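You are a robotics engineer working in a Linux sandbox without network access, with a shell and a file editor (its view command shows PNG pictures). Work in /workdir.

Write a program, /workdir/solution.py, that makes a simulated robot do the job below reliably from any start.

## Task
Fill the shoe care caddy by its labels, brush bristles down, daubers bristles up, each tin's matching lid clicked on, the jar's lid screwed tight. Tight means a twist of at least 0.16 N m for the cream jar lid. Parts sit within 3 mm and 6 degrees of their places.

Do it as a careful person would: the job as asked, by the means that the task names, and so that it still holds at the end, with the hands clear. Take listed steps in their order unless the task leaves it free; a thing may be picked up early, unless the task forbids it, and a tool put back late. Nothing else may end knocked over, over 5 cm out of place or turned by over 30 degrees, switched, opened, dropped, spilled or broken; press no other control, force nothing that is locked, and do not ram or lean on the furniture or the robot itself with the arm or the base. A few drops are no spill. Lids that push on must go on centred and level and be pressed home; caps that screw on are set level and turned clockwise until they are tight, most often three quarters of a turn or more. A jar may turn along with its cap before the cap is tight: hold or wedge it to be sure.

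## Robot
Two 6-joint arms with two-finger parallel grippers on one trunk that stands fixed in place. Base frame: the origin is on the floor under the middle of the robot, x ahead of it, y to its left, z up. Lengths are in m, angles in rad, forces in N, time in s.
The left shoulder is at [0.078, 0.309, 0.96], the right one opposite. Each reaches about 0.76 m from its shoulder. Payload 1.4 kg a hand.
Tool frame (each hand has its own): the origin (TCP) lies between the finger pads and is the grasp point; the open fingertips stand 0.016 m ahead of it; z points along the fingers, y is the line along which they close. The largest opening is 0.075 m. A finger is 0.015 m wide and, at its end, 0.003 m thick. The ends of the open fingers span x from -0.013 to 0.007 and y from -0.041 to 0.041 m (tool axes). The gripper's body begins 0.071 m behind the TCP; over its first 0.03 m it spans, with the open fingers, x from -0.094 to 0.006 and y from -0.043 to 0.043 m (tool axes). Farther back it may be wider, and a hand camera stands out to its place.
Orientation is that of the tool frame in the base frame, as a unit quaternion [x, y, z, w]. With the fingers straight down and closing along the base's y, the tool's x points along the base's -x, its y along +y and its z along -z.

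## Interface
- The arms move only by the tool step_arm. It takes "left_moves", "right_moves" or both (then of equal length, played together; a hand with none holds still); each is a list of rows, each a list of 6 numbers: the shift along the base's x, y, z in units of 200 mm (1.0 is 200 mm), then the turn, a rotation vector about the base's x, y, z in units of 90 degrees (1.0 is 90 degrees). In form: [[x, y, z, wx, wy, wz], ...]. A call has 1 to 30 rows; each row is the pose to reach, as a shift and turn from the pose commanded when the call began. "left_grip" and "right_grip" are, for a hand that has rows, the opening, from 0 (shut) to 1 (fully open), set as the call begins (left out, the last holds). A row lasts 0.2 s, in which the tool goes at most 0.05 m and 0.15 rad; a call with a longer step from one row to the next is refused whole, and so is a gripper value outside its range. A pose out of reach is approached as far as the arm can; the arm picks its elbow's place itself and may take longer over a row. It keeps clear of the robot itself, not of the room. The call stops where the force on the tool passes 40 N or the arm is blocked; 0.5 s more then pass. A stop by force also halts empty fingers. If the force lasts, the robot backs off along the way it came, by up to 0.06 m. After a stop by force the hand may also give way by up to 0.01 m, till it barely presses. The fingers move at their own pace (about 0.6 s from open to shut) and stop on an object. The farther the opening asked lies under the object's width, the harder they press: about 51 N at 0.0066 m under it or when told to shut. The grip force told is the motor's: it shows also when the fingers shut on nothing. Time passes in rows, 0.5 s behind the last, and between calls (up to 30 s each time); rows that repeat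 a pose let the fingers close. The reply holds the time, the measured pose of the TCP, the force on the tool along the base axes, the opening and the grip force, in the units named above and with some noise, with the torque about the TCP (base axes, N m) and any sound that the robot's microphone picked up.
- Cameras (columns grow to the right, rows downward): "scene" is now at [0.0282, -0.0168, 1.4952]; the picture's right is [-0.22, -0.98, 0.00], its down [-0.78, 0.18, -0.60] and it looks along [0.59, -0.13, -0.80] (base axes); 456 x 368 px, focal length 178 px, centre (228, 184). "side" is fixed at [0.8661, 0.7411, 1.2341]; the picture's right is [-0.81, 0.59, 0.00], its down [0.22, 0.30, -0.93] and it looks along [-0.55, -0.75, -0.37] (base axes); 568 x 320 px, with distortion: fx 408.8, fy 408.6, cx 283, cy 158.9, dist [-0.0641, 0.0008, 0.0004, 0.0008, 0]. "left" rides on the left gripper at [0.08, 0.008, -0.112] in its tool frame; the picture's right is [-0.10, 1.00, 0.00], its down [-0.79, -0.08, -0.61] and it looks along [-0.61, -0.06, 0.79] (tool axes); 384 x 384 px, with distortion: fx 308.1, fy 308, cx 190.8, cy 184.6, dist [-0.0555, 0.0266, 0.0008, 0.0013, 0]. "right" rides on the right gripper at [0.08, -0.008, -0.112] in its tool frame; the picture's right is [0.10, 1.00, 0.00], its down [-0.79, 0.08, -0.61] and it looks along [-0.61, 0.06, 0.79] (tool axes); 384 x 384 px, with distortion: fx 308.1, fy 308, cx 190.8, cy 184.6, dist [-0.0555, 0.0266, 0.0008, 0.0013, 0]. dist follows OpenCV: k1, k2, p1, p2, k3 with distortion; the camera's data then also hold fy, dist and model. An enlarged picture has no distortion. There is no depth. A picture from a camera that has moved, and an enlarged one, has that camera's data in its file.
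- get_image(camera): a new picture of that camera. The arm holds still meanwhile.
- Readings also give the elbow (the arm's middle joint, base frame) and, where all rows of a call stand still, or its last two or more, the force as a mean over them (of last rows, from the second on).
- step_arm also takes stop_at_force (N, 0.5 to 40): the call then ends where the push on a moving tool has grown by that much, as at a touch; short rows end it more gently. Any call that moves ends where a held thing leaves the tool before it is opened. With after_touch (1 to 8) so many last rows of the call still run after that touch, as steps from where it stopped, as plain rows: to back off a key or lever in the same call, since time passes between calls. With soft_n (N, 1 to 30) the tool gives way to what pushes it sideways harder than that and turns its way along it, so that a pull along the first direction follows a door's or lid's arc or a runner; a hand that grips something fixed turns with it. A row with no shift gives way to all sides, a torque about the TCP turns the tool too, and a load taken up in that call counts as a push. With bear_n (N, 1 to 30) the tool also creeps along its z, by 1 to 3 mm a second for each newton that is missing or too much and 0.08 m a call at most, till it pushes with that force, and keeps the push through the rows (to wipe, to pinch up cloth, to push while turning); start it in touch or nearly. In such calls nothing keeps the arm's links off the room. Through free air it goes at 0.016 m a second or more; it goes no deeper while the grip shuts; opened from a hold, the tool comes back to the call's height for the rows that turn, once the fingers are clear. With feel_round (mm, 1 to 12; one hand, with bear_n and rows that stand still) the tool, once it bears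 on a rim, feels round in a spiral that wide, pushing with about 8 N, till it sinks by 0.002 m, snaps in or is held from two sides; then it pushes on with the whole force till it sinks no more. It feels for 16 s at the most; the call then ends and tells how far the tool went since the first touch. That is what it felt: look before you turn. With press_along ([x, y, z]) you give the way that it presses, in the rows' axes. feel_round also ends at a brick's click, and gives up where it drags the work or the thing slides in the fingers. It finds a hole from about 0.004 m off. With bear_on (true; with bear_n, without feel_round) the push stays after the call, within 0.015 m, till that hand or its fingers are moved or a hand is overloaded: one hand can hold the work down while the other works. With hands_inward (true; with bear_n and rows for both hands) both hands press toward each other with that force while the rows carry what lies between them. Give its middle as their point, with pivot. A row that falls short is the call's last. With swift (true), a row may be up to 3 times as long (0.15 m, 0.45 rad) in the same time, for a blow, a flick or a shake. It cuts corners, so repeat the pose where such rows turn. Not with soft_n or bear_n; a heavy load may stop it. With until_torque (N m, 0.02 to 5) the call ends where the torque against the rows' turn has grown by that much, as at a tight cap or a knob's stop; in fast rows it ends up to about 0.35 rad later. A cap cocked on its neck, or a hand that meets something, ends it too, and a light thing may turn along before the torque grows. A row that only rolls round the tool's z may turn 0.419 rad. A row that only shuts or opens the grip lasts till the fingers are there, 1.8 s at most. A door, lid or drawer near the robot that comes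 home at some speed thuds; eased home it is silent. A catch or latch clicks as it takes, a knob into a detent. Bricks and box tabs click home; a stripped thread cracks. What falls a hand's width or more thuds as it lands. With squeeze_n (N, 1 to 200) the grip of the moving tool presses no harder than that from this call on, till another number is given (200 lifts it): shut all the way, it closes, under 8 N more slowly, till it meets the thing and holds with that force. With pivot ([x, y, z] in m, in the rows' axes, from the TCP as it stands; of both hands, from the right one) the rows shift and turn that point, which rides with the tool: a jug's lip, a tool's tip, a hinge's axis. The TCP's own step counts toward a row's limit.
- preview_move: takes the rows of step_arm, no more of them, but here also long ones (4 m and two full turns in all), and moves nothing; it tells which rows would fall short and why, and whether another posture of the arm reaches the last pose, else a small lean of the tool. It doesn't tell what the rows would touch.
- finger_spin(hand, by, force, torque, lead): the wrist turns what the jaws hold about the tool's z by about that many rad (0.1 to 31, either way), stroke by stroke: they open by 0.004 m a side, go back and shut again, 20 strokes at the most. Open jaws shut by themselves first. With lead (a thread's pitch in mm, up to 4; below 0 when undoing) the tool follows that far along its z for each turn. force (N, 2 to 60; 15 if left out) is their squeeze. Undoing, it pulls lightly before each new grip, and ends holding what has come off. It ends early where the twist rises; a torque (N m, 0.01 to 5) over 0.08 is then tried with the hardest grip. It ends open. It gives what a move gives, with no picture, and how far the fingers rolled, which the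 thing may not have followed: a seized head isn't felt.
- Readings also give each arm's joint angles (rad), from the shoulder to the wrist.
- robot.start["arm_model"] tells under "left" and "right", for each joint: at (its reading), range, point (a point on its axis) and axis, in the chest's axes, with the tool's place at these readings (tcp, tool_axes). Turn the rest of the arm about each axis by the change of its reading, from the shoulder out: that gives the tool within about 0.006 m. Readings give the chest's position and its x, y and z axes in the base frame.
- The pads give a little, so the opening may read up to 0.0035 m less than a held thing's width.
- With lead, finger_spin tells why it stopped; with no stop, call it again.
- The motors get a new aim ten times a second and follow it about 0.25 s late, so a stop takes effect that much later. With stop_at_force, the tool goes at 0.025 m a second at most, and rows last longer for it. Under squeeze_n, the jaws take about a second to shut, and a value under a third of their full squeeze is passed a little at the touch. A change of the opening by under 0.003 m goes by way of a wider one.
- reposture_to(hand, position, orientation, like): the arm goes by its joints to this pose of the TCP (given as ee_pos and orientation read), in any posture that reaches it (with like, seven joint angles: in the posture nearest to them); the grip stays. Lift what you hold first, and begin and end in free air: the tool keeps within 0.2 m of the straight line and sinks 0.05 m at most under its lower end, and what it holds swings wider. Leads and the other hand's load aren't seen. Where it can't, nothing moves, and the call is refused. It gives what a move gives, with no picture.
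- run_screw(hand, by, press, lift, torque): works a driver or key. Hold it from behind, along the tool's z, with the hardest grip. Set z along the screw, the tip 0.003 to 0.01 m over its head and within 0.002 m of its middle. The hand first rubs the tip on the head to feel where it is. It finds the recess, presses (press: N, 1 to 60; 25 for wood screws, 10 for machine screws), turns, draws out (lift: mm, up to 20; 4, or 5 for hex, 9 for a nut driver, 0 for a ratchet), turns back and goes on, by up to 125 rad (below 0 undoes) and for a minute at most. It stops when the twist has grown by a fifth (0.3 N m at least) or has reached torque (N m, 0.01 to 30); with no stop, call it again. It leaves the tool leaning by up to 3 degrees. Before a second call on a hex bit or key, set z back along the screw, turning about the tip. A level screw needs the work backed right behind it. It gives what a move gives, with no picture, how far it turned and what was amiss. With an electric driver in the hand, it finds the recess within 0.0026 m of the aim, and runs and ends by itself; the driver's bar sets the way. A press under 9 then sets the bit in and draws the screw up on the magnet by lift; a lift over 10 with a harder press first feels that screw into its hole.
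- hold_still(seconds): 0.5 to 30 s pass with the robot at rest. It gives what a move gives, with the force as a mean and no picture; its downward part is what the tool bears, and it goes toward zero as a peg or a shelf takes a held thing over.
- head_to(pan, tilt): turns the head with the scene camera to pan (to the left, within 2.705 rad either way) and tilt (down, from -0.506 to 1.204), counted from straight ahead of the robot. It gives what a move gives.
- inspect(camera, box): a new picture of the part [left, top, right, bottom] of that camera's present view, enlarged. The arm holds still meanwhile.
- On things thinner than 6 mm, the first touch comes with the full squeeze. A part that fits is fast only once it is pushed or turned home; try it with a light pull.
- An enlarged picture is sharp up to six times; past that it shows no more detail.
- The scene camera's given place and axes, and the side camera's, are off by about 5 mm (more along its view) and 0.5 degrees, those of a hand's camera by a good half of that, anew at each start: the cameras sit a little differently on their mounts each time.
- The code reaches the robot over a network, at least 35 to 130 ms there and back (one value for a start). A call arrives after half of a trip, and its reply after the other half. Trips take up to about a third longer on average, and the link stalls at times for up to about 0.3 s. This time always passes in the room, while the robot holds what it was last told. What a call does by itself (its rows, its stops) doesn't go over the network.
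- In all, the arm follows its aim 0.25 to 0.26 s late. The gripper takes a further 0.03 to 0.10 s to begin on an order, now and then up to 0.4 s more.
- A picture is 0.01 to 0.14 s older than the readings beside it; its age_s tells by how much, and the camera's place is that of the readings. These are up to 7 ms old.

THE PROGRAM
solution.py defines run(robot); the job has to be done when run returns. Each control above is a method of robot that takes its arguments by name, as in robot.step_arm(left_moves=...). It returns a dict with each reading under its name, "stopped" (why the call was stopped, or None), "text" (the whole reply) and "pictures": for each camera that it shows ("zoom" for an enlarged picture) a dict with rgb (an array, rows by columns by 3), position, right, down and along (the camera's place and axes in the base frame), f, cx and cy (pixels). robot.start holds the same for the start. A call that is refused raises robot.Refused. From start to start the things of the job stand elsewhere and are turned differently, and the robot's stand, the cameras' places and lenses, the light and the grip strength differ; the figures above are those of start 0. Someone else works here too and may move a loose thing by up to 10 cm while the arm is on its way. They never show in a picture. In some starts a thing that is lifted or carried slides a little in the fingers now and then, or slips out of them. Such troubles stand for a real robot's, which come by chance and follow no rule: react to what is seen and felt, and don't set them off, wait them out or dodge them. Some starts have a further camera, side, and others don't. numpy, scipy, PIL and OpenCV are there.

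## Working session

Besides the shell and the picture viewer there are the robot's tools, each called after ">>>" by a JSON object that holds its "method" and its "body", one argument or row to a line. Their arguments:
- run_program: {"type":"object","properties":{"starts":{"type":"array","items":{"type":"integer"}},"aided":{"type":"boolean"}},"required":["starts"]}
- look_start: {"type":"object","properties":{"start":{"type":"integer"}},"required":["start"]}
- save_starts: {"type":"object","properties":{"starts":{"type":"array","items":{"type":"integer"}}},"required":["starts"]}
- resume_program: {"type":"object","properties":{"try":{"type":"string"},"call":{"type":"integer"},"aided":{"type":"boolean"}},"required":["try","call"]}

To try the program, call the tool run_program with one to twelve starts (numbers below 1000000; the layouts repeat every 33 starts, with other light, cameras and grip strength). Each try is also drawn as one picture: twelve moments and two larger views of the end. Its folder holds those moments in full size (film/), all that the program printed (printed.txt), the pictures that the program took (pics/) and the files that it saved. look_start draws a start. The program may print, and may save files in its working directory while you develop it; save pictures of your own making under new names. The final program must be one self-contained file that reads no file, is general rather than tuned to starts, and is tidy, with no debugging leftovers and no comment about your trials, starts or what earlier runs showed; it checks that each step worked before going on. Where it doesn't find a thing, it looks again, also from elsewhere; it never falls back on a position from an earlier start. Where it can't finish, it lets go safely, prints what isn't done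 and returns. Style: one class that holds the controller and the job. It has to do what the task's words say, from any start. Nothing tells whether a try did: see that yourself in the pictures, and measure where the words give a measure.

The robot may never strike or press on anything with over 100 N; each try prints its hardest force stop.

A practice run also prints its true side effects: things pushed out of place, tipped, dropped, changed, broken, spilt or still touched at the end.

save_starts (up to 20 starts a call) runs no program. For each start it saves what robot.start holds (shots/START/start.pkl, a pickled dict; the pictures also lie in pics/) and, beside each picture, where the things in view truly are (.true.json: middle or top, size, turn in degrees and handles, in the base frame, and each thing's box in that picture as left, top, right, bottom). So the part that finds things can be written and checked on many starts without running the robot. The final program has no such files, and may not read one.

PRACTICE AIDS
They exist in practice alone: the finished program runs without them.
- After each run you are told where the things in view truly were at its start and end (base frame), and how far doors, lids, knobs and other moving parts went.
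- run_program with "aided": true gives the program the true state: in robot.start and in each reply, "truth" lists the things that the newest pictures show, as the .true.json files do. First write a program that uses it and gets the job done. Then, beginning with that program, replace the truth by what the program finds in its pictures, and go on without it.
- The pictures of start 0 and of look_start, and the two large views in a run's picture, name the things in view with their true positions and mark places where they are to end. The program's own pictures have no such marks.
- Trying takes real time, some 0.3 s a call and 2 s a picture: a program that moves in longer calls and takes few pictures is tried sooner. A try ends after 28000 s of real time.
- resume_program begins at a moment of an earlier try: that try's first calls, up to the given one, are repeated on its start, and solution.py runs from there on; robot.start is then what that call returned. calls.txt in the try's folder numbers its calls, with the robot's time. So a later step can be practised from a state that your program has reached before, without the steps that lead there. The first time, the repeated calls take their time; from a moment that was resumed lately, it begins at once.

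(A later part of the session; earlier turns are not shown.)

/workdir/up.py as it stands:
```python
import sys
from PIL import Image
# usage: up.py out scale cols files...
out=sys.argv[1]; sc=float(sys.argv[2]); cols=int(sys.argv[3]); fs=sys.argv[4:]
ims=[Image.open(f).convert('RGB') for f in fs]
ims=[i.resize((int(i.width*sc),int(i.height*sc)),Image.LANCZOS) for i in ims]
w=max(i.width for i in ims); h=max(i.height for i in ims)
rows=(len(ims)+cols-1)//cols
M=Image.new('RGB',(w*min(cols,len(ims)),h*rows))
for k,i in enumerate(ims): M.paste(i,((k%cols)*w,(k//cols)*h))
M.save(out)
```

>>> {"method": "run_program", "body": {
  "starts": [0,2,3,4,5,7,8,13,18,19,21,22],
  "aided": true
}}

```text
start 0: the program ran to its end; ended at 4 s after 6 calls; force stops 0; side effects: none; picture: runs/005_start0/film.png
truly, at the start (base frame, m): black wax tin middle [0.401, 0.1, 0.775], turned 66.0 degrees; brown wax tin middle [0.549, 0.234, 0.769], turned 134.0 degrees; red wax tin middle [0.59, 0.055, 0.775], turned -90.0 degrees; shoe cream jar middle [0.566, 0.145, 0.787], turned -94.0 degrees; horsehair brush middle [0.582, -0.525, 0.779], turned 173.0 degrees; suede block middle [0.409, -0.34, 0.778], turned -85.0 degrees; black dauber middle [0.527, 0.031, 0.811], turned -115.0 degrees; white dauber middle [0.48, -0.01, 0.811], turned -90.0 degrees; black wax lid middle [0.595, -0.435, 0.769], turned -90.0 degrees; brown wax lid middle [0.372, -0.414, 0.766], turned -88.0 degrees; red wax lid middle [0.39, -0.576, 0.769], turned -29.0 degrees; cream jar lid middle [0.385, 0.206, 0.765], turned 171.0 degrees
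truly, at the end (base frame, m): black wax tin middle [0.401, 0.1, 0.775], turned 66.0 degrees; brown wax tin middle [0.549, 0.234, 0.769], turned 134.0 degrees; red wax tin middle [0.59, 0.055, 0.775], turned -90.0 degrees; shoe cream jar middle [0.566, 0.145, 0.787], turned -94.0 degrees; horsehair brush middle [0.582, -0.525, 0.779], turned 173.0 degrees; suede block middle [0.409, -0.34, 0.778], turned -85.0 degrees; black dauber middle [0.527, 0.031, 0.811], turned -115.0 degrees; white dauber middle [0.48, -0.01, 0.811], turned -90.0 degrees; black wax lid middle [0.595, -0.435, 0.769], turned -90.0 degrees; brown wax lid middle [0.372, -0.414, 0.766], turned -88.0 degrees; red wax lid middle [0.39, -0.576, 0.769], turned -29.0 degrees; cream jar lid middle [0.385, 0.206, 0.765], turned 171.0 degrees
/workdir/runs/005_start0
clock: 2.7
left_ee_pos: [0.1674, 0.5284, 0.9989]
left_orientation: [-0.516, 0.857, 0.007, 0.0]
left_wrist_force: [-2.1, -4.9, -2.4]
left_moment: [0.05, 0.01, -0.07]
left_grip_width: 0.0752
left_grip_force: 0.1
left_joint angles: [-1.117, 0.086, 0.0, 1.66, 1.389, 1.583, -0.033]
left_elbow: [0.0785, 0.3377, 1.225]
right_ee_pos: [0.1689, -0.5277, 0.9988]
right_orientation: [0.509, 0.861, -0.004, -0.002]
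right_wrist_force: [-0.9, 5.2, -2.4]
right_moment: [-0.05, 0.03, 0.04]
right_grip_width: 0.0748
right_grip_force: 0.2
right_joint angles: [-1.112, 0.091, 0.0, 1.655, 1.393, 1.58, -0.044]
right_elbow: [0.0793, -0.3383, 1.2222]
left joints allow a turn about the tool's z of: [2.094, -2.094]
right joints allow a turn about the tool's z of: [2.094, -2.094]
chest position: [0.0002, 0.0001, 0.9599]
chest axes: [[1.0, 0.0, 0.0], [0.0, 1.0, 0.0], [0.0, 0.0, 1.0]]
head pan, tilt: [-0.222, 0.927]

start 2: the program ran to its end; ended at 5 s after 6 calls; force stops 0; side effects: none; picture: runs/005_start2/film.png
truly, at the start (base frame, m): black wax tin middle [0.346, 0.057, 0.775], turned 103.0 degrees; brown wax tin middle [0.465, 0.195, 0.775], turned -90.0 degrees; red wax tin middle [0.54, 0.105, 0.775], turned -90.0 degrees; shoe cream jar middle [0.541, 0.245, 0.787], turned -85.0 degrees; horsehair brush middle [0.552, -0.496, 0.779], turned -110.0 degrees; suede block middle [0.319, -0.165, 0.774], turned 42.0 degrees; black dauber middle [0.495, 0.04, 0.811], turned -90.0 degrees; white dauber middle [0.43, 0.04, 0.811], turned -90.0 degrees; black wax lid middle [0.528, -0.379, 0.769], turned -45.0 degrees; brown wax lid middle [0.335, -0.388, 0.769], turned -7.0 degrees; red wax lid middle [0.414, -0.54, 0.769], turned 67.0 degrees; cream jar lid middle [0.326, 0.203, 0.767], turned -68.0 degrees; shoe care work board middle [0.465, -0.15, 0.768], turned -90.0 degrees; shoe care caddy middle [0.485, -0.15, 0.782], turned -90.0 degrees
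truly, at the end (base frame, m): black wax tin middle [0.346, 0.057, 0.775], turned 103.0 degrees; brown wax tin middle [0.465, 0.195, 0.775], turned -90.0 degrees; red wax tin middle [0.54, 0.105, 0.775], turned -90.0 degrees; shoe cream jar middle [0.541, 0.245, 0.787], turned -85.0 degrees; horsehair brush middle [0.552, -0.496, 0.779], turned -110.0 degrees; suede block middle [0.319, -0.165, 0.774], turned 42.0 degrees; black dauber middle [0.495, 0.04, 0.811], turned -90.0 degrees; white dauber middle [0.43, 0.04, 0.811], turned -90.0 degrees; black wax lid middle [0.528, -0.379, 0.769], turned -45.0 degrees; brown wax lid middle [0.335, -0.388, 0.769], turned -7.0 degrees; red wax lid middle [0.414, -0.54, 0.769], turned 67.0 degrees; cream jar lid middle [0.326, 0.203, 0.767], turned -68.0 degrees
/workdir/runs/005_start2
clock: 3.4
left_ee_pos: [0.1686, 0.5294, 0.9917]
left_orientation: [-0.516, 0.857, -0.004, -0.014]
left_wrist_force: [-0.7, -0.4, -2.6]
left_moment: [0.06, -0.02, 0.0]
left_grip_width: 0.0751
left_grip_force: 0.0
left_joint angles: [-1.119, 0.124, 0.0, 1.653, 1.393, 1.578, -0.035]
left_elbow: [0.0841, 0.3451, 1.219]
right_ee_pos: [0.1747, -0.5352, 0.9971]
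right_orientation: [0.528, 0.849, -0.005, 0.0]
right_wrist_force: [2.0, -4.6, 2.0]
right_moment: [-0.03, -0.1, -0.11]
right_grip_width: 0.075
right_grip_force: 0.0
right_joint angles: [-1.112, 0.124, 0.0, 1.625, 1.388, 1.58, 0.002]
right_elbow: [0.0834, -0.348, 1.2223]
left joints allow a turn about the tool's z of: [2.094, -2.094]
right joints allow a turn about the tool's z of: [2.094, -2.094]
chest position: [0.0, -0.0001, 0.96]
chest axes: [[1.0, 0.0, 0.0], [0.0, 1.0, 0.0], [0.0, 0.0, 1.0]]
head pan, tilt: [-0.201, 1.155]

start 3: the program ran to its end; ended at 6 s after 6 calls; force stops 0; side effects: none; picture: runs/005_start3/film.png
truly, at the start (base frame, m): black wax tin middle [0.316, 0.099, 0.775], turned -11.0 degrees; brown wax tin middle [0.364, 0.274, 0.771], turned 45.0 degrees; red wax tin middle [0.426, 0.119, 0.775], turned 89.0 degrees; shoe cream jar middle [0.448, 0.233, 0.787], turned -59.0 degrees; horsehair brush middle [0.438, -0.499, 0.779], turned -72.0 degrees; suede block middle [0.255, -0.542, 0.778], turned 139.0 degrees; black dauber middle [0.395, 0.04, 0.811], turned -90.0 degrees; white dauber middle [0.282, 0.033, 0.811], turned 179.0 degrees; black wax lid middle [0.445, -0.385, 0.769], turned -90.0 degrees; brown wax lid middle [0.219, -0.32, 0.765], turned -163.0 degrees; red wax lid middle [0.345, -0.496, 0.769], turned 35.0 degrees; cream jar lid middle [0.241, 0.271, 0.764], turned -61.0 degrees; shoe care caddy middle [0.385, -0.15, 0.782], turned -90.0 degrees; shoe care work board middle [0.365, -0.15, 0.768], turned -90.0 degrees; loose side post middle [0.661, -0.105, 0.926], turned -112.0 degrees; lower side post middle [0.641, -0.2, 0.832], turned -88.0 degrees
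truly, at the end (base frame, m): black wax tin middle [0.316, 0.099, 0.775], turned -11.0 degrees; brown wax tin middle [0.364, 0.274, 0.771], turned 45.0 degrees; red wax tin middle [0.426, 0.119, 0.775], turned 89.0 degrees; shoe cream jar middle [0.448, 0.233, 0.787], turned -59.0 degrees; horsehair brush middle [0.438, -0.499, 0.779], turned -72.0 degrees; suede block middle [0.255, -0.542, 0.778], turned 139.0 degrees; black dauber middle [0.395, 0.04, 0.811], turned -90.0 degrees; white dauber middle [0.282, 0.033, 0.811], turned 179.0 degrees; black wax lid middle [0.445, -0.385, 0.769], turned -90.0 degrees; brown wax lid middle [0.219, -0.32, 0.765], turned -163.0 degrees; red wax lid middle [0.345, -0.496, 0.769], turned 35.0 degrees; cream jar lid middle [0.241, 0.271, 0.764], turned -61.0 degrees; spray trigger middle [0.622, -0.562, 0.948], turned to -0.0 degrees (shut 0.0, open 20.0)
truly, parts that move: spray trigger turns from 0 (shut) to 20 (open) degrees: -0 at the start, -0 to -0 on the way, -0 at the end
/workdir/runs/005_start3
clock: 4.0
left_ee_pos: [0.1728, 0.5346, 0.9984]
left_orientation: [-0.528, 0.849, 0.006, 0.0]
left_wrist_force: [3.0, 3.8, 2.3]
left_moment: [-0.02, -0.02, 0.12]
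left_grip_width: 0.0751
left_grip_force: 0.1
left_joint angles: [-1.117, 0.119, 0.0, 1.625, 1.393, 1.581, -0.002]
left_elbow: [0.0836, 0.3452, 1.2207]
right_ee_pos: [0.1721, -0.5352, 1.0002]
right_orientation: [0.525, 0.851, -0.005, 0.001]
right_wrist_force: [2.3, -3.0, 2.0]
right_moment: [-0.02, -0.04, -0.01]
right_grip_width: 0.075
right_grip_force: 0.0
right_joint angles: [-1.117, 0.119, 0.0, 1.618, 1.398, 1.58, -0.014]
right_elbow: [0.0828, -0.348, 1.2238]
left joints allow a turn about the tool's z of: [2.094, -2.094]
right joints allow a turn about the tool's z of: [2.094, -2.094]
chest position: [-0.0, 0.0001, 0.9599]
chest axes: [[1.0, 0.0, 0.0], [0.0, 1.0, 0.0], [0.0, 0.0, 1.0]]
head pan, tilt: [-0.281, 1.147]

start 4: the program ran to its end; ended at 4 s after 6 calls; force stops 0; side effects: none; picture: runs/005_start4/film.png
truly, at the start (base frame, m): black wax tin middle [0.305, 0.21, 0.775], turned 3.0 degrees; brown wax tin middle [0.396, 0.312, 0.775], turned 2.0 degrees; red wax tin middle [0.478, 0.209, 0.775], turned 100.0 degrees; shoe cream jar middle [0.5, 0.295, 0.787], turned -90.0 degrees; horsehair brush middle [0.447, -0.432, 0.779], turned 57.0 degrees; suede block middle [0.407, -0.315, 0.778], turned -164.0 degrees; black dauber middle [0.445, 0.14, 0.811], turned -90.0 degrees; white dauber middle [0.38, 0.14, 0.811], turned -90.0 degrees; black wax lid middle [0.495, -0.285, 0.769], turned -90.0 degrees; brown wax lid middle [0.268, -0.25, 0.765], turned 71.0 degrees; red wax lid middle [0.278, -0.369, 0.768], turned -102.0 degrees; cream jar lid middle [0.31, 0.355, 0.769], turned -104.0 degrees; spray trigger middle [0.672, -0.462, 0.948], turned to -0.0 degrees (shut 0.0, open 20.0); shoe cleaner spray bottle middle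 [0.646, -0.464, 0.872], turned -174.0 degrees; shoe care caddy middle [0.435, -0.05, 0.782], turned -90.0 degrees
truly, at the end (base frame, m): black wax tin middle [0.305, 0.21, 0.775], turned 3.0 degrees; brown wax tin middle [0.396, 0.312, 0.775], turned 2.0 degrees; red wax tin middle [0.478, 0.209, 0.775], turned 100.0 degrees; shoe cream jar middle [0.5, 0.295, 0.787], turned -90.0 degrees; horsehair brush middle [0.447, -0.432, 0.779], turned 57.0 degrees; suede block middle [0.407, -0.315, 0.778], turned -164.0 degrees; black dauber middle [0.445, 0.14, 0.811], turned -90.0 degrees; white dauber middle [0.38, 0.14, 0.811], turned -90.0 degrees; black wax lid middle [0.495, -0.285, 0.769], turned -90.0 degrees; brown wax lid middle [0.268, -0.25, 0.765], turned 71.0 degrees; red wax lid middle [0.278, -0.369, 0.768], turned -102.0 degrees; cream jar lid middle [0.31, 0.355, 0.769], turned -104.0 degrees; measuring jug middle [0.1, -0.88, 0.872], turned 110.0 degrees; sponge middle [-0.07, -0.85, 0.816]
truly, parts that move: spray trigger turns from 0 (shut) to 20 (open) degrees: -0 at the start, -0 to -0 on the way, -0 at the end
/workdir/runs/005_start4
clock: 2.6
left_ee_pos: [0.168, 0.5286, 0.9983]
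left_orientation: [-0.506, 0.862, 0.006, 0.0]
left_wrist_force: [-1.9, -4.9, -3.3]
left_moment: [0.08, -0.02, -0.03]
left_grip_width: 0.0752
left_grip_force: 0.0
left_joint angles: [-1.114, 0.087, 0.0, 1.662, 1.386, 1.58, -0.054]
left_elbow: [0.0766, 0.3393, 1.2238]
right_ee_pos: [0.1687, -0.5281, 0.998]
right_orientation: [0.51, 0.86, -0.006, -0.003]
right_wrist_force: [-2.4, 3.6, -4.1]
right_moment: [-0.04, -0.02, 0.0]
right_grip_width: 0.0753
right_grip_force: 0.1
right_joint angles: [-1.11, 0.093, 0.0, 1.656, 1.389, 1.583, -0.04]
right_elbow: [0.0804, -0.3381, 1.2228]
left joints allow a turn about the tool's z of: [2.094, -2.094]
right joints allow a turn about the tool's z of: [2.094, -2.094]
chest position: [-0.0001, -0.0, 0.9601]
chest axes: [[1.0, 0.0, 0.0], [0.0, 1.0, 0.0], [0.0, 0.0, 1.0]]
head pan, tilt: [-0.075, 0.941]

start 5: the program ran to its end; ended at 4 s after 6 calls; force stops 0; side effects: none; picture: runs/005_start5/film.png
truly, at the start (base frame, m): black wax tin middle [0.29, 0.155, 0.775], turned -90.0 degrees; brown wax tin middle [0.357, 0.306, 0.775], turned -134.0 degrees; red wax tin middle [0.44, 0.155, 0.775], turned -90.0 degrees; shoe cream jar middle [0.45, 0.284, 0.787], turned 113.0 degrees; horsehair brush middle [0.445, -0.439, 0.779], turned 93.0 degrees; suede block middle [0.516, -0.133, 0.767], turned 100.0 degrees; black dauber middle [0.37, 0.103, 0.811], turned 13.0 degrees; white dauber middle [0.33, 0.09, 0.811], turned -90.0 degrees; black wax lid middle [0.445, -0.335, 0.769], turned -90.0 degrees; brown wax lid middle [0.312, -0.313, 0.769], turned -124.0 degrees; red wax lid middle [0.255, -0.42, 0.769], turned -138.0 degrees; cream jar lid middle [0.254, 0.306, 0.769], turned -122.0 degrees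; spray trigger middle [0.622, -0.512, 0.948], turned to -0.0 degrees (shut 0.0, open 20.0); shoe cleaner spray bottle middle [0.596, -0.514, 0.872], turned -174.0 degrees; shoe care caddy middle [0.385, -0.1, 0.782], turned -90.0 degrees; shoe care work board middle [0.365, -0.1, 0.768], turned -90.0 degrees
truly, at the end (base frame, m): black wax tin middle [0.29, 0.155, 0.775], turned -90.0 degrees; brown wax tin middle [0.357, 0.306, 0.775], turned -134.0 degrees; red wax tin middle [0.44, 0.155, 0.775], turned -90.0 degrees; shoe cream jar middle [0.45, 0.284, 0.787], turned 113.0 degrees; horsehair brush middle [0.445, -0.439, 0.779], turned 93.0 degrees; suede block middle [0.516, -0.133, 0.767], turned 100.0 degrees; black dauber middle [0.37, 0.103, 0.811], turned 13.0 degrees; white dauber middle [0.33, 0.09, 0.811], turned -90.0 degrees; black wax lid middle [0.445, -0.335, 0.769], turned -90.0 degrees; brown wax lid middle [0.312, -0.313, 0.769], turned -124.0 degrees; red wax lid middle [0.255, -0.42, 0.769], turned -138.0 degrees; cream jar lid middle [0.254, 0.306, 0.769], turned -122.0 degrees
truly, parts that move: spray trigger turns from 0 (shut) to 20 (open) degrees: -0 at the start, -0 to -0 on the way, -0 at the end
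/workdir/runs/005_start5
clock: 2.6
left_ee_pos: [0.1683, 0.53, 1.007]
left_orientation: [-0.507, 0.862, 0.008, 0.004]
left_wrist_force: [-0.9, -0.5, 3.4]
left_moment: [-0.06, 0.02, -0.02]
left_grip_width: 0.075
left_grip_force: 0.0
left_joint angles: [-1.117, 0.087, 0.0, 1.623, 1.414, 1.58, -0.052]
left_elbow: [0.0814, 0.3381, 1.2247]
right_ee_pos: [0.1697, -0.5275, 0.9984]
right_orientation: [0.51, 0.86, -0.007, -0.004]
right_wrist_force: [-1.7, 2.9, -3.1]
right_moment: [-0.03, 0.01, 0.03]
right_grip_width: 0.075
right_grip_force: 0.0
right_joint angles: [-1.105, 0.093, 0.0, 1.655, 1.393, 1.587, -0.035]
right_elbow: [0.0794, -0.3423, 1.2237]
left joints allow a turn about the tool's z of: [2.094, -2.094]
right joints allow a turn about the tool's z of: [2.094, -2.094]
chest position: [-0.0001, -0.0, 0.9598]
chest axes: [[1.0, 0.0, 0.0], [0.0, 1.0, 0.0], [0.0, 0.0, 1.0]]
head pan, tilt: [-0.047, 1.201]

start 7: the program ran to its end; ended at 5 s after 6 calls; force stops 0; side effects: none; picture: runs/005_start7/film.png
truly, at the start (base frame, m): black wax tin middle [0.39, 0.105, 0.775], turned -90.0 degrees; brown wax tin middle [0.467, 0.22, 0.775], turned 94.0 degrees; red wax tin middle [0.54, 0.105, 0.775], turned -90.0 degrees; shoe cream jar middle [0.552, 0.319, 0.772], turned 2.0 degrees; horsehair brush middle [0.53, -0.465, 0.779], turned 0.0 degrees; suede block middle [0.493, -0.518, 0.778], turned -61.0 degrees; black dauber middle [0.495, 0.04, 0.811], turned -90.0 degrees; white dauber middle [0.475, 0.085, 0.811], turned 144.0 degrees; black wax lid middle [0.545, -0.385, 0.769], turned -90.0 degrees; brown wax lid middle [0.357, -0.404, 0.769], turned -132.0 degrees; red wax lid middle [0.367, -0.499, 0.769], turned 105.0 degrees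; cream jar lid middle [0.323, 0.152, 0.766], turned -2.0 degrees; shoe care work board middle [0.465, -0.15, 0.768], turned -90.0 degrees; shoe care caddy middle [0.485, -0.15, 0.782], turned -90.0 degrees
truly, at the end (base frame, m): black wax tin middle [0.39, 0.105, 0.775], turned -90.0 degrees; brown wax tin middle [0.467, 0.22, 0.775], turned 94.0 degrees; red wax tin middle [0.54, 0.105, 0.775], turned -90.0 degrees; shoe cream jar middle [0.552, 0.319, 0.772], turned 2.0 degrees; horsehair brush middle [0.53, -0.465, 0.779], turned 0.0 degrees; suede block middle [0.493, -0.518, 0.778], turned -61.0 degrees; black dauber middle [0.495, 0.04, 0.811], turned -90.0 degrees; white dauber middle [0.475, 0.085, 0.811], turned 144.0 degrees; black wax lid middle [0.545, -0.385, 0.769], turned -90.0 degrees; brown wax lid middle [0.357, -0.404, 0.769], turned -132.0 degrees; red wax lid middle [0.367, -0.499, 0.769], turned 105.0 degrees; cream jar lid middle [0.323, 0.152, 0.766], turned -2.0 degrees
/workdir/runs/005_start7
clock: 3.0
left_ee_pos: [0.1673, 0.5284, 0.9985]
left_orientation: [-0.516, 0.857, 0.004, 0.001]
left_wrist_force: [-1.1, -3.5, -2.8]
left_moment: [0.06, 0.03, -0.02]
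left_grip_width: 0.0748
left_grip_force: 0.0
left_joint angles: [-1.121, 0.089, 0.0, 1.658, 1.389, 1.578, -0.038]
left_elbow: [0.0805, 0.342, 1.2212]
right_ee_pos: [0.1752, -0.5295, 1.0011]
right_orientation: [0.529, 0.849, 0.004, 0.0]
right_wrist_force: [1.0, -3.9, 2.5]
right_moment: [0.08, -0.11, -0.09]
right_grip_width: 0.075
right_grip_force: 0.1
right_joint angles: [-1.11, 0.117, 0.0, 1.618, 1.412, 1.564, 0.003]
right_elbow: [0.0839, -0.3447, 1.2213]
left joints allow a turn about the tool's z of: [2.094, -2.094]
right joints allow a turn about the tool's z of: [2.094, -2.094]
chest position: [0.0, -0.0001, 0.9601]
chest axes: [[1.0, 0.0, 0.0001], [0.0, 1.0, 0.0], [-0.0001, 0.0, 1.0]]
head pan, tilt: [-0.154, 0.958]

start 8: the program ran to its end; ended at 5 s after 6 calls; force stops 0; side effects: none; picture: runs/005_start8/film.png
truly, at the start (base frame, m): black wax tin middle [0.362, 0.155, 0.775], turned -120.0 degrees; brown wax tin middle [0.411, 0.286, 0.775], turned -163.0 degrees; red wax tin middle [0.469, 0.165, 0.775], turned 19.0 degrees; shoe cream jar middle [0.492, 0.334, 0.781], turned 151.0 degrees; horsehair brush middle [0.502, -0.485, 0.779], turned 79.0 degrees; suede block middle [0.26, -0.099, 0.772], turned -158.0 degrees; black dauber middle [0.445, 0.09, 0.811], turned -90.0 degrees; white dauber middle [0.337, 0.09, 0.811], turned -81.0 degrees; black wax lid middle [0.495, -0.335, 0.769], turned -90.0 degrees; brown wax lid middle [0.278, -0.39, 0.768], turned 36.0 degrees; red wax lid middle [0.363, -0.516, 0.767], turned -129.0 degrees; cream jar lid middle [0.317, 0.274, 0.769], turned -91.0 degrees; shoe care caddy middle [0.435, -0.1, 0.782], turned -90.0 degrees; shoe care work board middle [0.415, -0.1,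 0.768], turned -90.0 degrees; lower side post middle [0.684, 0.092, 0.832], turned -88.0 degrees; lower side post middle [0.691, -0.15, 0.832], turned -88.0 degrees
truly, at the end (base frame, m): black wax tin middle [0.362, 0.155, 0.775], turned -120.0 degrees; brown wax tin middle [0.411, 0.286, 0.775], turned -163.0 degrees; red wax tin middle [0.469, 0.165, 0.775], turned 19.0 degrees; shoe cream jar middle [0.492, 0.334, 0.781], turned 151.0 degrees; horsehair brush middle [0.502, -0.485, 0.779], turned 79.0 degrees; suede block middle [0.26, -0.099, 0.772], turned -158.0 degrees; black dauber middle [0.445, 0.09, 0.811], turned -90.0 degrees; white dauber middle [0.337, 0.09, 0.811], turned -81.0 degrees; black wax lid middle [0.495, -0.335, 0.769], turned -90.0 degrees; brown wax lid middle [0.278, -0.39, 0.768], turned 36.0 degrees; red wax lid middle [0.363, -0.516, 0.767], turned -129.0 degrees; cream jar lid middle [0.317, 0.274, 0.769], turned -91.0 degrees; measuring jug middle [0.1, -0.93, 0.872], turned 110.0 degrees
/workdir/runs/005_start8
clock: 3.8
left_ee_pos: [0.1739, 0.5344, 0.9971]
left_orientation: [-0.528, 0.849, 0.007, -0.003]
left_wrist_force: [2.2, 4.7, 2.3]
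left_moment: [0.05, -0.01, 0.04]
left_grip_width: 0.075
left_grip_force: 0.1
left_joint angles: [-1.11, 0.124, 0.0, 1.625, 1.391, 1.585, 0.002]
left_elbow: [0.0857, 0.3486, 1.2231]
right_ee_pos: [0.1723, -0.5342, 0.9973]
right_orientation: [0.524, 0.852, -0.003, 0.001]
right_wrist_force: [2.3, -4.6, 2.3]
right_moment: [-0.09, 0.02, -0.07]
right_grip_width: 0.0753
right_grip_force: 0.1
right_joint angles: [-1.119, 0.117, 0.0, 1.632, 1.386, 1.574, -0.016]
right_elbow: [0.0816, -0.3435, 1.2186]
left joints allow a turn about the tool's z of: [2.094, -2.094]
right joints allow a turn about the tool's z of: [2.094, -2.094]
chest position: [-0.0001, -0.0001, 0.9598]
chest axes: [[1.0, 0.0, 0.0], [0.0, 1.0, 0.0], [0.0, 0.0, 1.0]]
head pan, tilt: [-0.171, 1.08]

start 13: the program ran to its end; ended at 6 s after 6 calls; force stops 0; side effects: none; picture: runs/005_start13/film.png
truly, at the start (base frame, m): black wax tin middle [0.39, 0.255, 0.775], turned -90.0 degrees; brown wax tin middle [0.482, 0.437, 0.764], turned 100.0 degrees; red wax tin middle [0.525, 0.232, 0.775], turned -42.0 degrees; shoe cream jar middle [0.55, 0.345, 0.787], turned -90.0 degrees; horsehair brush middle [0.53, -0.315, 0.779], turned 0.0 degrees; suede block middle [0.637, 0.089, 0.763], turned -95.0 degrees; black dauber middle [0.456, 0.213, 0.811], turned 174.0 degrees; white dauber middle [0.405, 0.193, 0.811], turned -92.0 degrees; black wax lid middle [0.545, -0.235, 0.769], turned -90.0 degrees; brown wax lid middle [0.325, -0.199, 0.766], turned 156.0 degrees; red wax lid middle [0.339, -0.349, 0.769], turned 109.0 degrees; cream jar lid middle [0.354, 0.361, 0.769], turned 38.0 degrees; shoe care work board middle [0.465, 0.0, 0.768], turned -90.0 degrees; shoe care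 caddy middle [0.485, 0.0, 0.782], turned -90.0 degrees; lower side post middle [0.734, 0.192, 0.832], turned -88.0 degrees
truly, at the end (base frame, m): black wax tin middle [0.39, 0.255, 0.775], turned -90.0 degrees; brown wax tin middle [0.482, 0.437, 0.764], turned 100.0 degrees; red wax tin middle [0.525, 0.232, 0.775], turned -42.0 degrees; shoe cream jar middle [0.55, 0.345, 0.787], turned -90.0 degrees; horsehair brush middle [0.53, -0.315, 0.779], turned 0.0 degrees; suede block middle [0.637, 0.089, 0.763], turned -95.0 degrees; black dauber middle [0.456, 0.213, 0.811], turned 174.0 degrees; white dauber middle [0.405, 0.193, 0.811], turned -92.0 degrees; black wax lid middle [0.545, -0.235, 0.769], turned -90.0 degrees; brown wax lid middle [0.325, -0.199, 0.766], turned 156.0 degrees; red wax lid middle [0.339, -0.349, 0.769], turned 109.0 degrees; cream jar lid middle [0.354, 0.361, 0.769], turned 38.0 degrees; measuring jug middle [0.15, -0.83, 0.872], turned 110.0 degrees
/workdir/runs/005_start13
clock: 4.2
left_ee_pos: [0.168, 0.5318, 0.993]
left_orientation: [-0.526, 0.85, 0.0, -0.01]
left_wrist_force: [-0.1, 0.5, -2.1]
left_moment: [0.08, 0.02, 0.02]
left_grip_width: 0.0751
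left_grip_force: 0.0
left_joint angles: [-1.126, 0.12, 0.0, 1.649, 1.389, 1.581, -0.017]
left_elbow: [0.0824, 0.344, 1.2214]
right_ee_pos: [0.1746, -0.5343, 0.9972]
right_orientation: [0.527, 0.85, -0.006, -0.005]
right_wrist_force: [1.7, -4.6, 2.7]
right_moment: [-0.02, -0.02, -0.07]
right_grip_width: 0.0751
right_grip_force: 0.1
right_joint angles: [-1.108, 0.126, 0.0, 1.623, 1.393, 1.585, 0.003]
right_elbow: [0.0836, -0.3476, 1.2201]
left joints allow a turn about the tool's z of: [2.094, -2.094]
right joints allow a turn about the tool's z of: [2.094, -2.094]
chest position: [-0.0, -0.0, 0.9602]
chest axes: [[1.0, 0.0, 0.0], [0.0, 1.0, 0.0], [0.0, 0.0, 1.0]]
head pan, tilt: [0.049, 1.035]

start 18: the program ran to its end; ended at 4 s after 6 calls; force stops 0; side effects: none; picture: runs/005_start18/film.png
truly, at the start (base frame, m): black wax tin middle [0.332, 0.166, 0.775], turned 96.0 degrees; brown wax tin middle [0.411, 0.317, 0.775], turned 70.0 degrees; red wax tin middle [0.48, 0.214, 0.775], turned -179.0 degrees; shoe cream jar middle [0.492, 0.42, 0.772], turned -1.0 degrees; horsehair brush middle [0.492, -0.421, 0.779], turned -83.0 degrees; suede block middle [0.586, -0.027, 0.763], turned -67.0 degrees; black dauber middle [0.445, 0.14, 0.811], turned -90.0 degrees; white dauber middle [0.404, 0.147, 0.811], turned 10.0 degrees; black wax lid middle [0.495, -0.285, 0.769], turned -90.0 degrees; brown wax lid middle [0.375, -0.307, 0.769], turned 55.0 degrees; red wax lid middle [0.406, -0.408, 0.769], turned -108.0 degrees; cream jar lid middle [0.309, 0.347, 0.769], turned 167.0 degrees; spray trigger middle [0.672, -0.462, 0.948], turned to -0.0 degrees (shut 0.0, open 20.0); shoe cleaner spray bottle middle [0.646, -0.464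, 0.872], turned -174.0 degrees; shoe care caddy middle [0.435, -0.05, 0.782], turned -90.0 degrees
truly, at the end (base frame, m): black wax tin middle [0.332, 0.166, 0.775], turned 96.0 degrees; brown wax tin middle [0.411, 0.317, 0.775], turned 70.0 degrees; red wax tin middle [0.48, 0.214, 0.775], turned -179.0 degrees; shoe cream jar middle [0.492, 0.42, 0.772], turned -1.0 degrees; horsehair brush middle [0.492, -0.421, 0.779], turned -83.0 degrees; suede block middle [0.586, -0.027, 0.763], turned -67.0 degrees; black dauber middle [0.445, 0.14, 0.811], turned -90.0 degrees; white dauber middle [0.404, 0.147, 0.811], turned 10.0 degrees; black wax lid middle [0.495, -0.285, 0.769], turned -90.0 degrees; brown wax lid middle [0.375, -0.307, 0.769], turned 55.0 degrees; red wax lid middle [0.406, -0.408, 0.769], turned -108.0 degrees; cream jar lid middle [0.309, 0.347, 0.769], turned 167.0 degrees; measuring jug middle [0.1, -0.88, 0.872], turned 110.0 degrees
truly, parts that move: spray trigger turns from 0 (shut) to 20 (open) degrees: -0 at the start, -0 to -0 on the way, -0 at the end
/workdir/runs/005_start18
clock: 2.6
left_ee_pos: [0.1688, 0.5289, 0.9986]
left_orientation: [-0.505, 0.863, 0.006, 0.001]
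left_wrist_force: [-2.0, -4.3, -2.6]
left_moment: [0.04, -0.01, -0.05]
left_grip_width: 0.0747
left_grip_force: 0.2
left_joint angles: [-1.112, 0.091, 0.0, 1.655, 1.388, 1.578, -0.054]
left_elbow: [0.079, 0.3385, 1.2258]
right_ee_pos: [0.1683, -0.5286, 0.9984]
right_orientation: [0.508, 0.861, -0.007, 0.003]
right_wrist_force: [-1.0, 4.0, -2.8]
right_moment: [-0.04, 0.0, 0.02]
right_grip_width: 0.0749
right_grip_force: 0.1
right_joint angles: [-1.114, 0.086, 0.0, 1.663, 1.382, 1.581, -0.047]
right_elbow: [0.0773, -0.3357, 1.224]
left joints allow a turn about the tool's z of: [2.094, -2.094]
right joints allow a turn about the tool's z of: [2.094, -2.094]
chest position: [0.0001, -0.0, 0.96]
chest axes: [[1.0, 0.0, 0.0], [0.0, 1.0, 0.0], [0.0, 0.0, 1.0]]
head pan, tilt: [-0.003, 1.056]

start 19: the program ran to its end; ended at 4 s after 6 calls; force stops 0; side effects: none; picture: runs/005_start19/film.png
truly, at the start (base frame, m): black wax tin middle [0.311, 0.206, 0.775], turned -78.0 degrees; brown wax tin middle [0.331, 0.375, 0.77], turned -3.0 degrees; red wax tin middle [0.434, 0.234, 0.775], turned 1.0 degrees; shoe cream jar middle [0.451, 0.332, 0.787], turned -89.0 degrees; horsehair brush middle [0.407, -0.452, 0.779], turned 72.0 degrees; suede block middle [0.518, -0.145, 0.772], turned -43.0 degrees; black dauber middle [0.395, 0.14, 0.811], turned -90.0 degrees; white dauber middle [0.33, 0.14, 0.811], turned -90.0 degrees; black wax lid middle [0.46, -0.327, 0.769], turned 95.0 degrees; brown wax lid middle [0.241, -0.322, 0.769], turned 87.0 degrees; red wax lid middle [0.287, -0.441, 0.769], turned 13.0 degrees; cream jar lid middle [0.25, 0.36, 0.767], turned -74.0 degrees; spray trigger middle [0.622, -0.462, 0.948], turned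 to -0.0 degrees (shut 0.0, open 20.0); shoe cleaner spray bottle middle [0.596, -0.464, 0.872], turned -174.0 degrees; lower side post middle [0.634, 0.142, 0.832], turned -88.0 degrees; shoe care work board middle [0.365, -0.05, 0.768], turned -90.0 degrees
truly, at the end (base frame, m): black wax tin middle [0.311, 0.206, 0.775], turned -78.0 degrees; brown wax tin middle [0.331, 0.375, 0.77], turned -3.0 degrees; red wax tin middle [0.434, 0.234, 0.775], turned 1.0 degrees; shoe cream jar middle [0.451, 0.332, 0.787], turned -89.0 degrees; horsehair brush middle [0.407, -0.452, 0.779], turned 72.0 degrees; suede block middle [0.518, -0.145, 0.772], turned -43.0 degrees; black dauber middle [0.395, 0.14, 0.811], turned -90.0 degrees; white dauber middle [0.33, 0.14, 0.811], turned -90.0 degrees; black wax lid middle [0.46, -0.327, 0.769], turned 95.0 degrees; brown wax lid middle [0.241, -0.322, 0.769], turned 87.0 degrees; red wax lid middle [0.287, -0.441, 0.769], turned 13.0 degrees; cream jar lid middle [0.25, 0.36, 0.767], turned -74.0 degrees; measuring jug middle [0.05, -0.88, 0.872], turned 110.0 degrees
truly, parts that move: spray trigger turns from 0 (shut) to 20 (open) degrees: -0 at the start, -0 to -0 on the way, -0 at the end
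/workdir/runs/005_start19
clock: 2.8
left_ee_pos: [0.1714, 0.5309, 0.9989]
left_orientation: [-0.526, 0.85, 0.001, -0.013]
left_wrist_force: [2.0, 5.4, 2.8]
left_moment: [-0.05, 0.04, 0.12]
left_grip_width: 0.0751
left_grip_force: 0.1
left_joint angles: [-1.112, 0.127, 0.0, 1.618, 1.415, 1.585, -0.003]
left_elbow: [0.0849, 0.3487, 1.2228]
right_ee_pos: [0.1704, -0.5292, 0.9914]
right_orientation: [0.514, 0.858, 0.003, -0.014]
right_wrist_force: [0.1, -0.9, -2.6]
right_moment: [-0.1, 0.01, 0.03]
right_grip_width: 0.0753
right_grip_force: 0.1
right_joint angles: [-1.11, 0.124, 0.0, 1.653, 1.391, 1.581, -0.03]
right_elbow: [0.0817, -0.3486, 1.2203]
left joints allow a turn about the tool's z of: [2.094, -2.094]
right joints allow a turn about the tool's z of: [2.094, -2.094]
chest position: [-0.0001, 0.0002, 0.9599]
chest axes: [[1.0, 0.0, 0.0001], [0.0, 1.0, 0.0], [-0.0001, 0.0, 1.0]]
head pan, tilt: [-0.077, 1.11]

start 21: the program ran to its end; ended at 5 s after 6 calls; force stops 0; side effects: none; picture: runs/005_start21/film.png
truly, at the start (base frame, m): black wax tin middle [0.236, 0.129, 0.775], turned -48.0 degrees; brown wax tin middle [0.361, 0.19, 0.775], turned 73.0 degrees; red wax tin middle [0.44, 0.155, 0.775], turned -90.0 degrees; shoe cream jar middle [0.45, 0.245, 0.787], turned -90.0 degrees; horsehair brush middle [0.365, -0.377, 0.779], turned -85.0 degrees; suede block middle [0.536, -0.099, 0.763], turned -122.0 degrees; black dauber middle [0.419, 0.091, 0.811], turned -75.0 degrees; white dauber middle [0.33, 0.09, 0.811], turned -90.0 degrees; black wax lid middle [0.445, -0.335, 0.769], turned -90.0 degrees; brown wax lid middle [0.228, -0.335, 0.768], turned 43.0 degrees; red wax lid middle [0.313, -0.524, 0.765], turned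 -69.0 degrees; cream jar lid middle [0.229, 0.329, 0.764], turned -47.0 degrees; shoe care caddy middle [0.385, -0.1, 0.782], turned -90.0 degrees; shoe care work board middle [0.365, -0.1, 0.768], turned -90.0 degrees; lower side post middle [0.634, 0.092, 0.832], turned -88.0 degrees; loose side post middle [0.661, -0.055, 0.926], turned -112.0 degrees
truly, at the end (base frame, m): black wax tin middle [0.236, 0.129, 0.775], turned -48.0 degrees; brown wax tin middle [0.361, 0.19, 0.775], turned 73.0 degrees; red wax tin middle [0.44, 0.155, 0.775], turned -90.0 degrees; shoe cream jar middle [0.45, 0.245, 0.787], turned -90.0 degrees; horsehair brush middle [0.365, -0.377, 0.779], turned -85.0 degrees; suede block middle [0.536, -0.099, 0.763], turned -122.0 degrees; black dauber middle [0.419, 0.091, 0.811], turned -75.0 degrees; white dauber middle [0.33, 0.09, 0.811], turned -90.0 degrees; black wax lid middle [0.445, -0.335, 0.769], turned -90.0 degrees; brown wax lid middle [0.228, -0.335, 0.768], turned 43.0 degrees; red wax lid middle [0.313, -0.524, 0.765], turned -69.0 degrees; cream jar lid middle [0.229, 0.329, 0.764], turned -47.0 degrees; measuring jug middle [0.05, -0.93, 0.872], turned 110.0 degrees
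/workdir/runs/005_start21
clock: 3.6
left_ee_pos: [0.1741, 0.5379, 0.9982]
left_orientation: [-0.529, 0.848, 0.006, 0.001]
left_wrist_force: [1.6, 4.9, 2.1]
left_moment: [0.01, -0.09, 0.07]
left_grip_width: 0.0751
left_grip_force: 0.0
left_joint angles: [-1.117, 0.131, 0.0, 1.611, 1.391, 1.58, -0.002]
left_elbow: [0.082, 0.3494, 1.2229]
right_ee_pos: [0.1682, -0.5317, 1.002]
right_orientation: [0.528, 0.849, -0.001, -0.009]
right_wrist_force: [1.8, -2.8, 1.7]
right_moment: [-0.01, 0.06, -0.07]
right_grip_width: 0.0751
right_grip_force: 0.1
right_joint angles: [-1.124, 0.12, 0.0, 1.613, 1.422, 1.583, -0.012]
right_elbow: [0.0828, -0.3459, 1.2218]
left joints allow a turn about the tool's z of: [2.094, -2.094]
right joints allow a turn about the tool's z of: [2.094, -2.094]
chest position: [0.0001, -0.0003, 0.9599]
chest axes: [[1.0, 0.0, 0.0001], [0.0, 1.0, 0.0], [-0.0001, 0.0, 1.0]]
head pan, tilt: [-0.161, 1.126]

start 22: the program ran to its end; ended at 5 s after 6 calls; force stops 0; side effects: none; picture: runs/005_start22/film.png
truly, at the start (base frame, m): black wax tin middle [0.317, 0.123, 0.77], turned 110.0 degrees; brown wax tin middle [0.506, 0.28, 0.77], turned 151.0 degrees; red wax tin middle [0.54, 0.105, 0.775], turned -90.0 degrees; shoe cream jar middle [0.55, 0.195, 0.787], turned -90.0 degrees; horsehair brush middle [0.53, -0.465, 0.779], turned 0.0 degrees; suede block middle [0.311, -0.229, 0.772], turned 32.0 degrees; black dauber middle [0.524, 0.032, 0.811], turned -167.0 degrees; white dauber middle [0.417, 0.082, 0.811], turned 33.0 degrees; black wax lid middle [0.545, -0.385, 0.769], turned -90.0 degrees; brown wax lid middle [0.322, -0.398, 0.766], turned -88.0 degrees; red wax lid middle [0.461, -0.551, 0.769], turned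 138.0 degrees; cream jar lid middle [0.338, 0.274, 0.764], turned 166.0 degrees; shoe care work board middle [0.465, -0.15, 0.768], turned -90.0 degrees; shoe care caddy middle [0.485, -0.15, 0.782], turned -90.0 degrees
truly, at the end (base frame, m): black wax tin middle [0.317, 0.123, 0.77], turned 110.0 degrees; brown wax tin middle [0.506, 0.28, 0.77], turned 151.0 degrees; red wax tin middle [0.54, 0.105, 0.775], turned -90.0 degrees; shoe cream jar middle [0.55, 0.195, 0.787], turned -90.0 degrees; horsehair brush middle [0.53, -0.465, 0.779], turned 0.0 degrees; suede block middle [0.311, -0.229, 0.772], turned 32.0 degrees; black dauber middle [0.524, 0.032, 0.811], turned -167.0 degrees; white dauber middle [0.417, 0.082, 0.811], turned 33.0 degrees; black wax lid middle [0.545, -0.385, 0.769], turned -90.0 degrees; brown wax lid middle [0.322, -0.398, 0.766], turned -88.0 degrees; red wax lid middle [0.461, -0.551, 0.769], turned 138.0 degrees; cream jar lid middle [0.338, 0.274, 0.764], turned 166.0 degrees
/workdir/runs/005_start22
clock: 3.4
left_ee_pos: [0.1692, 0.5296, 0.9937]
left_orientation: [-0.517, 0.856, -0.001, -0.01]
left_wrist_force: [-0.8, -2.2, -3.1]
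left_moment: [0.08, 0.01, -0.05]
left_grip_width: 0.0749
left_grip_force: 0.0
left_joint angles: [-1.117, 0.115, 0.0, 1.653, 1.391, 1.58, -0.028]
left_elbow: [0.0835, 0.3456, 1.2209]
right_ee_pos: [0.1734, -0.5314, 0.9943]
right_orientation: [0.526, 0.85, -0.004, -0.005]
right_wrist_force: [1.5, -2.7, 0.0]
right_moment: [-0.03, -0.07, -0.04]
right_grip_width: 0.0751
right_grip_force: 0.0
right_joint angles: [-1.108, 0.117, 0.0, 1.646, 1.384, 1.583, 0.002]
right_elbow: [0.0836, -0.3453, 1.2195]
left joints allow a turn about the tool's z of: [2.094, -2.094]
right joints allow a turn about the tool's z of: [2.094, -2.094]
chest position: [-0.0, -0.0001, 0.9601]
chest axes: [[1.0, -0.0001, 0.0], [0.0001, 1.0, 0.0], [0.0, 0.0, 1.0]]
head pan, tilt: [-0.127, 1.086]
```

```bash
cd /workdir; ls runs
```

```text
002_start1
004_start1
005_start0
005_start13
005_start18
005_start19
005_start2
005_start21
005_start22
005_start3
005_start4
005_start5
005_start7
005_start8
```

```bash
cd /workdir; ls runs/005_start0 runs/005_start0/pics | tr '\n' ' '; python3 up.py v.png 1.0 4 $(for s in 0 2 3 4 5 7 8 13 18 19 21 22; do ls runs/005_start$s/pics/*zoom.png | sed -n 2p; done); python3 up.py v2.png 1.0 4 $(for s in 0 2 3 4 5 7 8 13 18 19 21 22; do ls runs/005_start$s/pics/*zoom.png | sed -n 1p; done)
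```

```text
runs/005_start0: calls.txt film film.png pics printed.txt solution.py survey.pkl  runs/005_start0/pics: 000_left.json 000_left.png 000_right.json 000_right.png 000_scene.json 000_scene.png 000_side.json 000_side.png 003_scene.json 003_scene.png 004_zoom.json 004_zoom.png 005_zoom.json 005_zoom.png 006_zoom.json 006_zoom.png 
```

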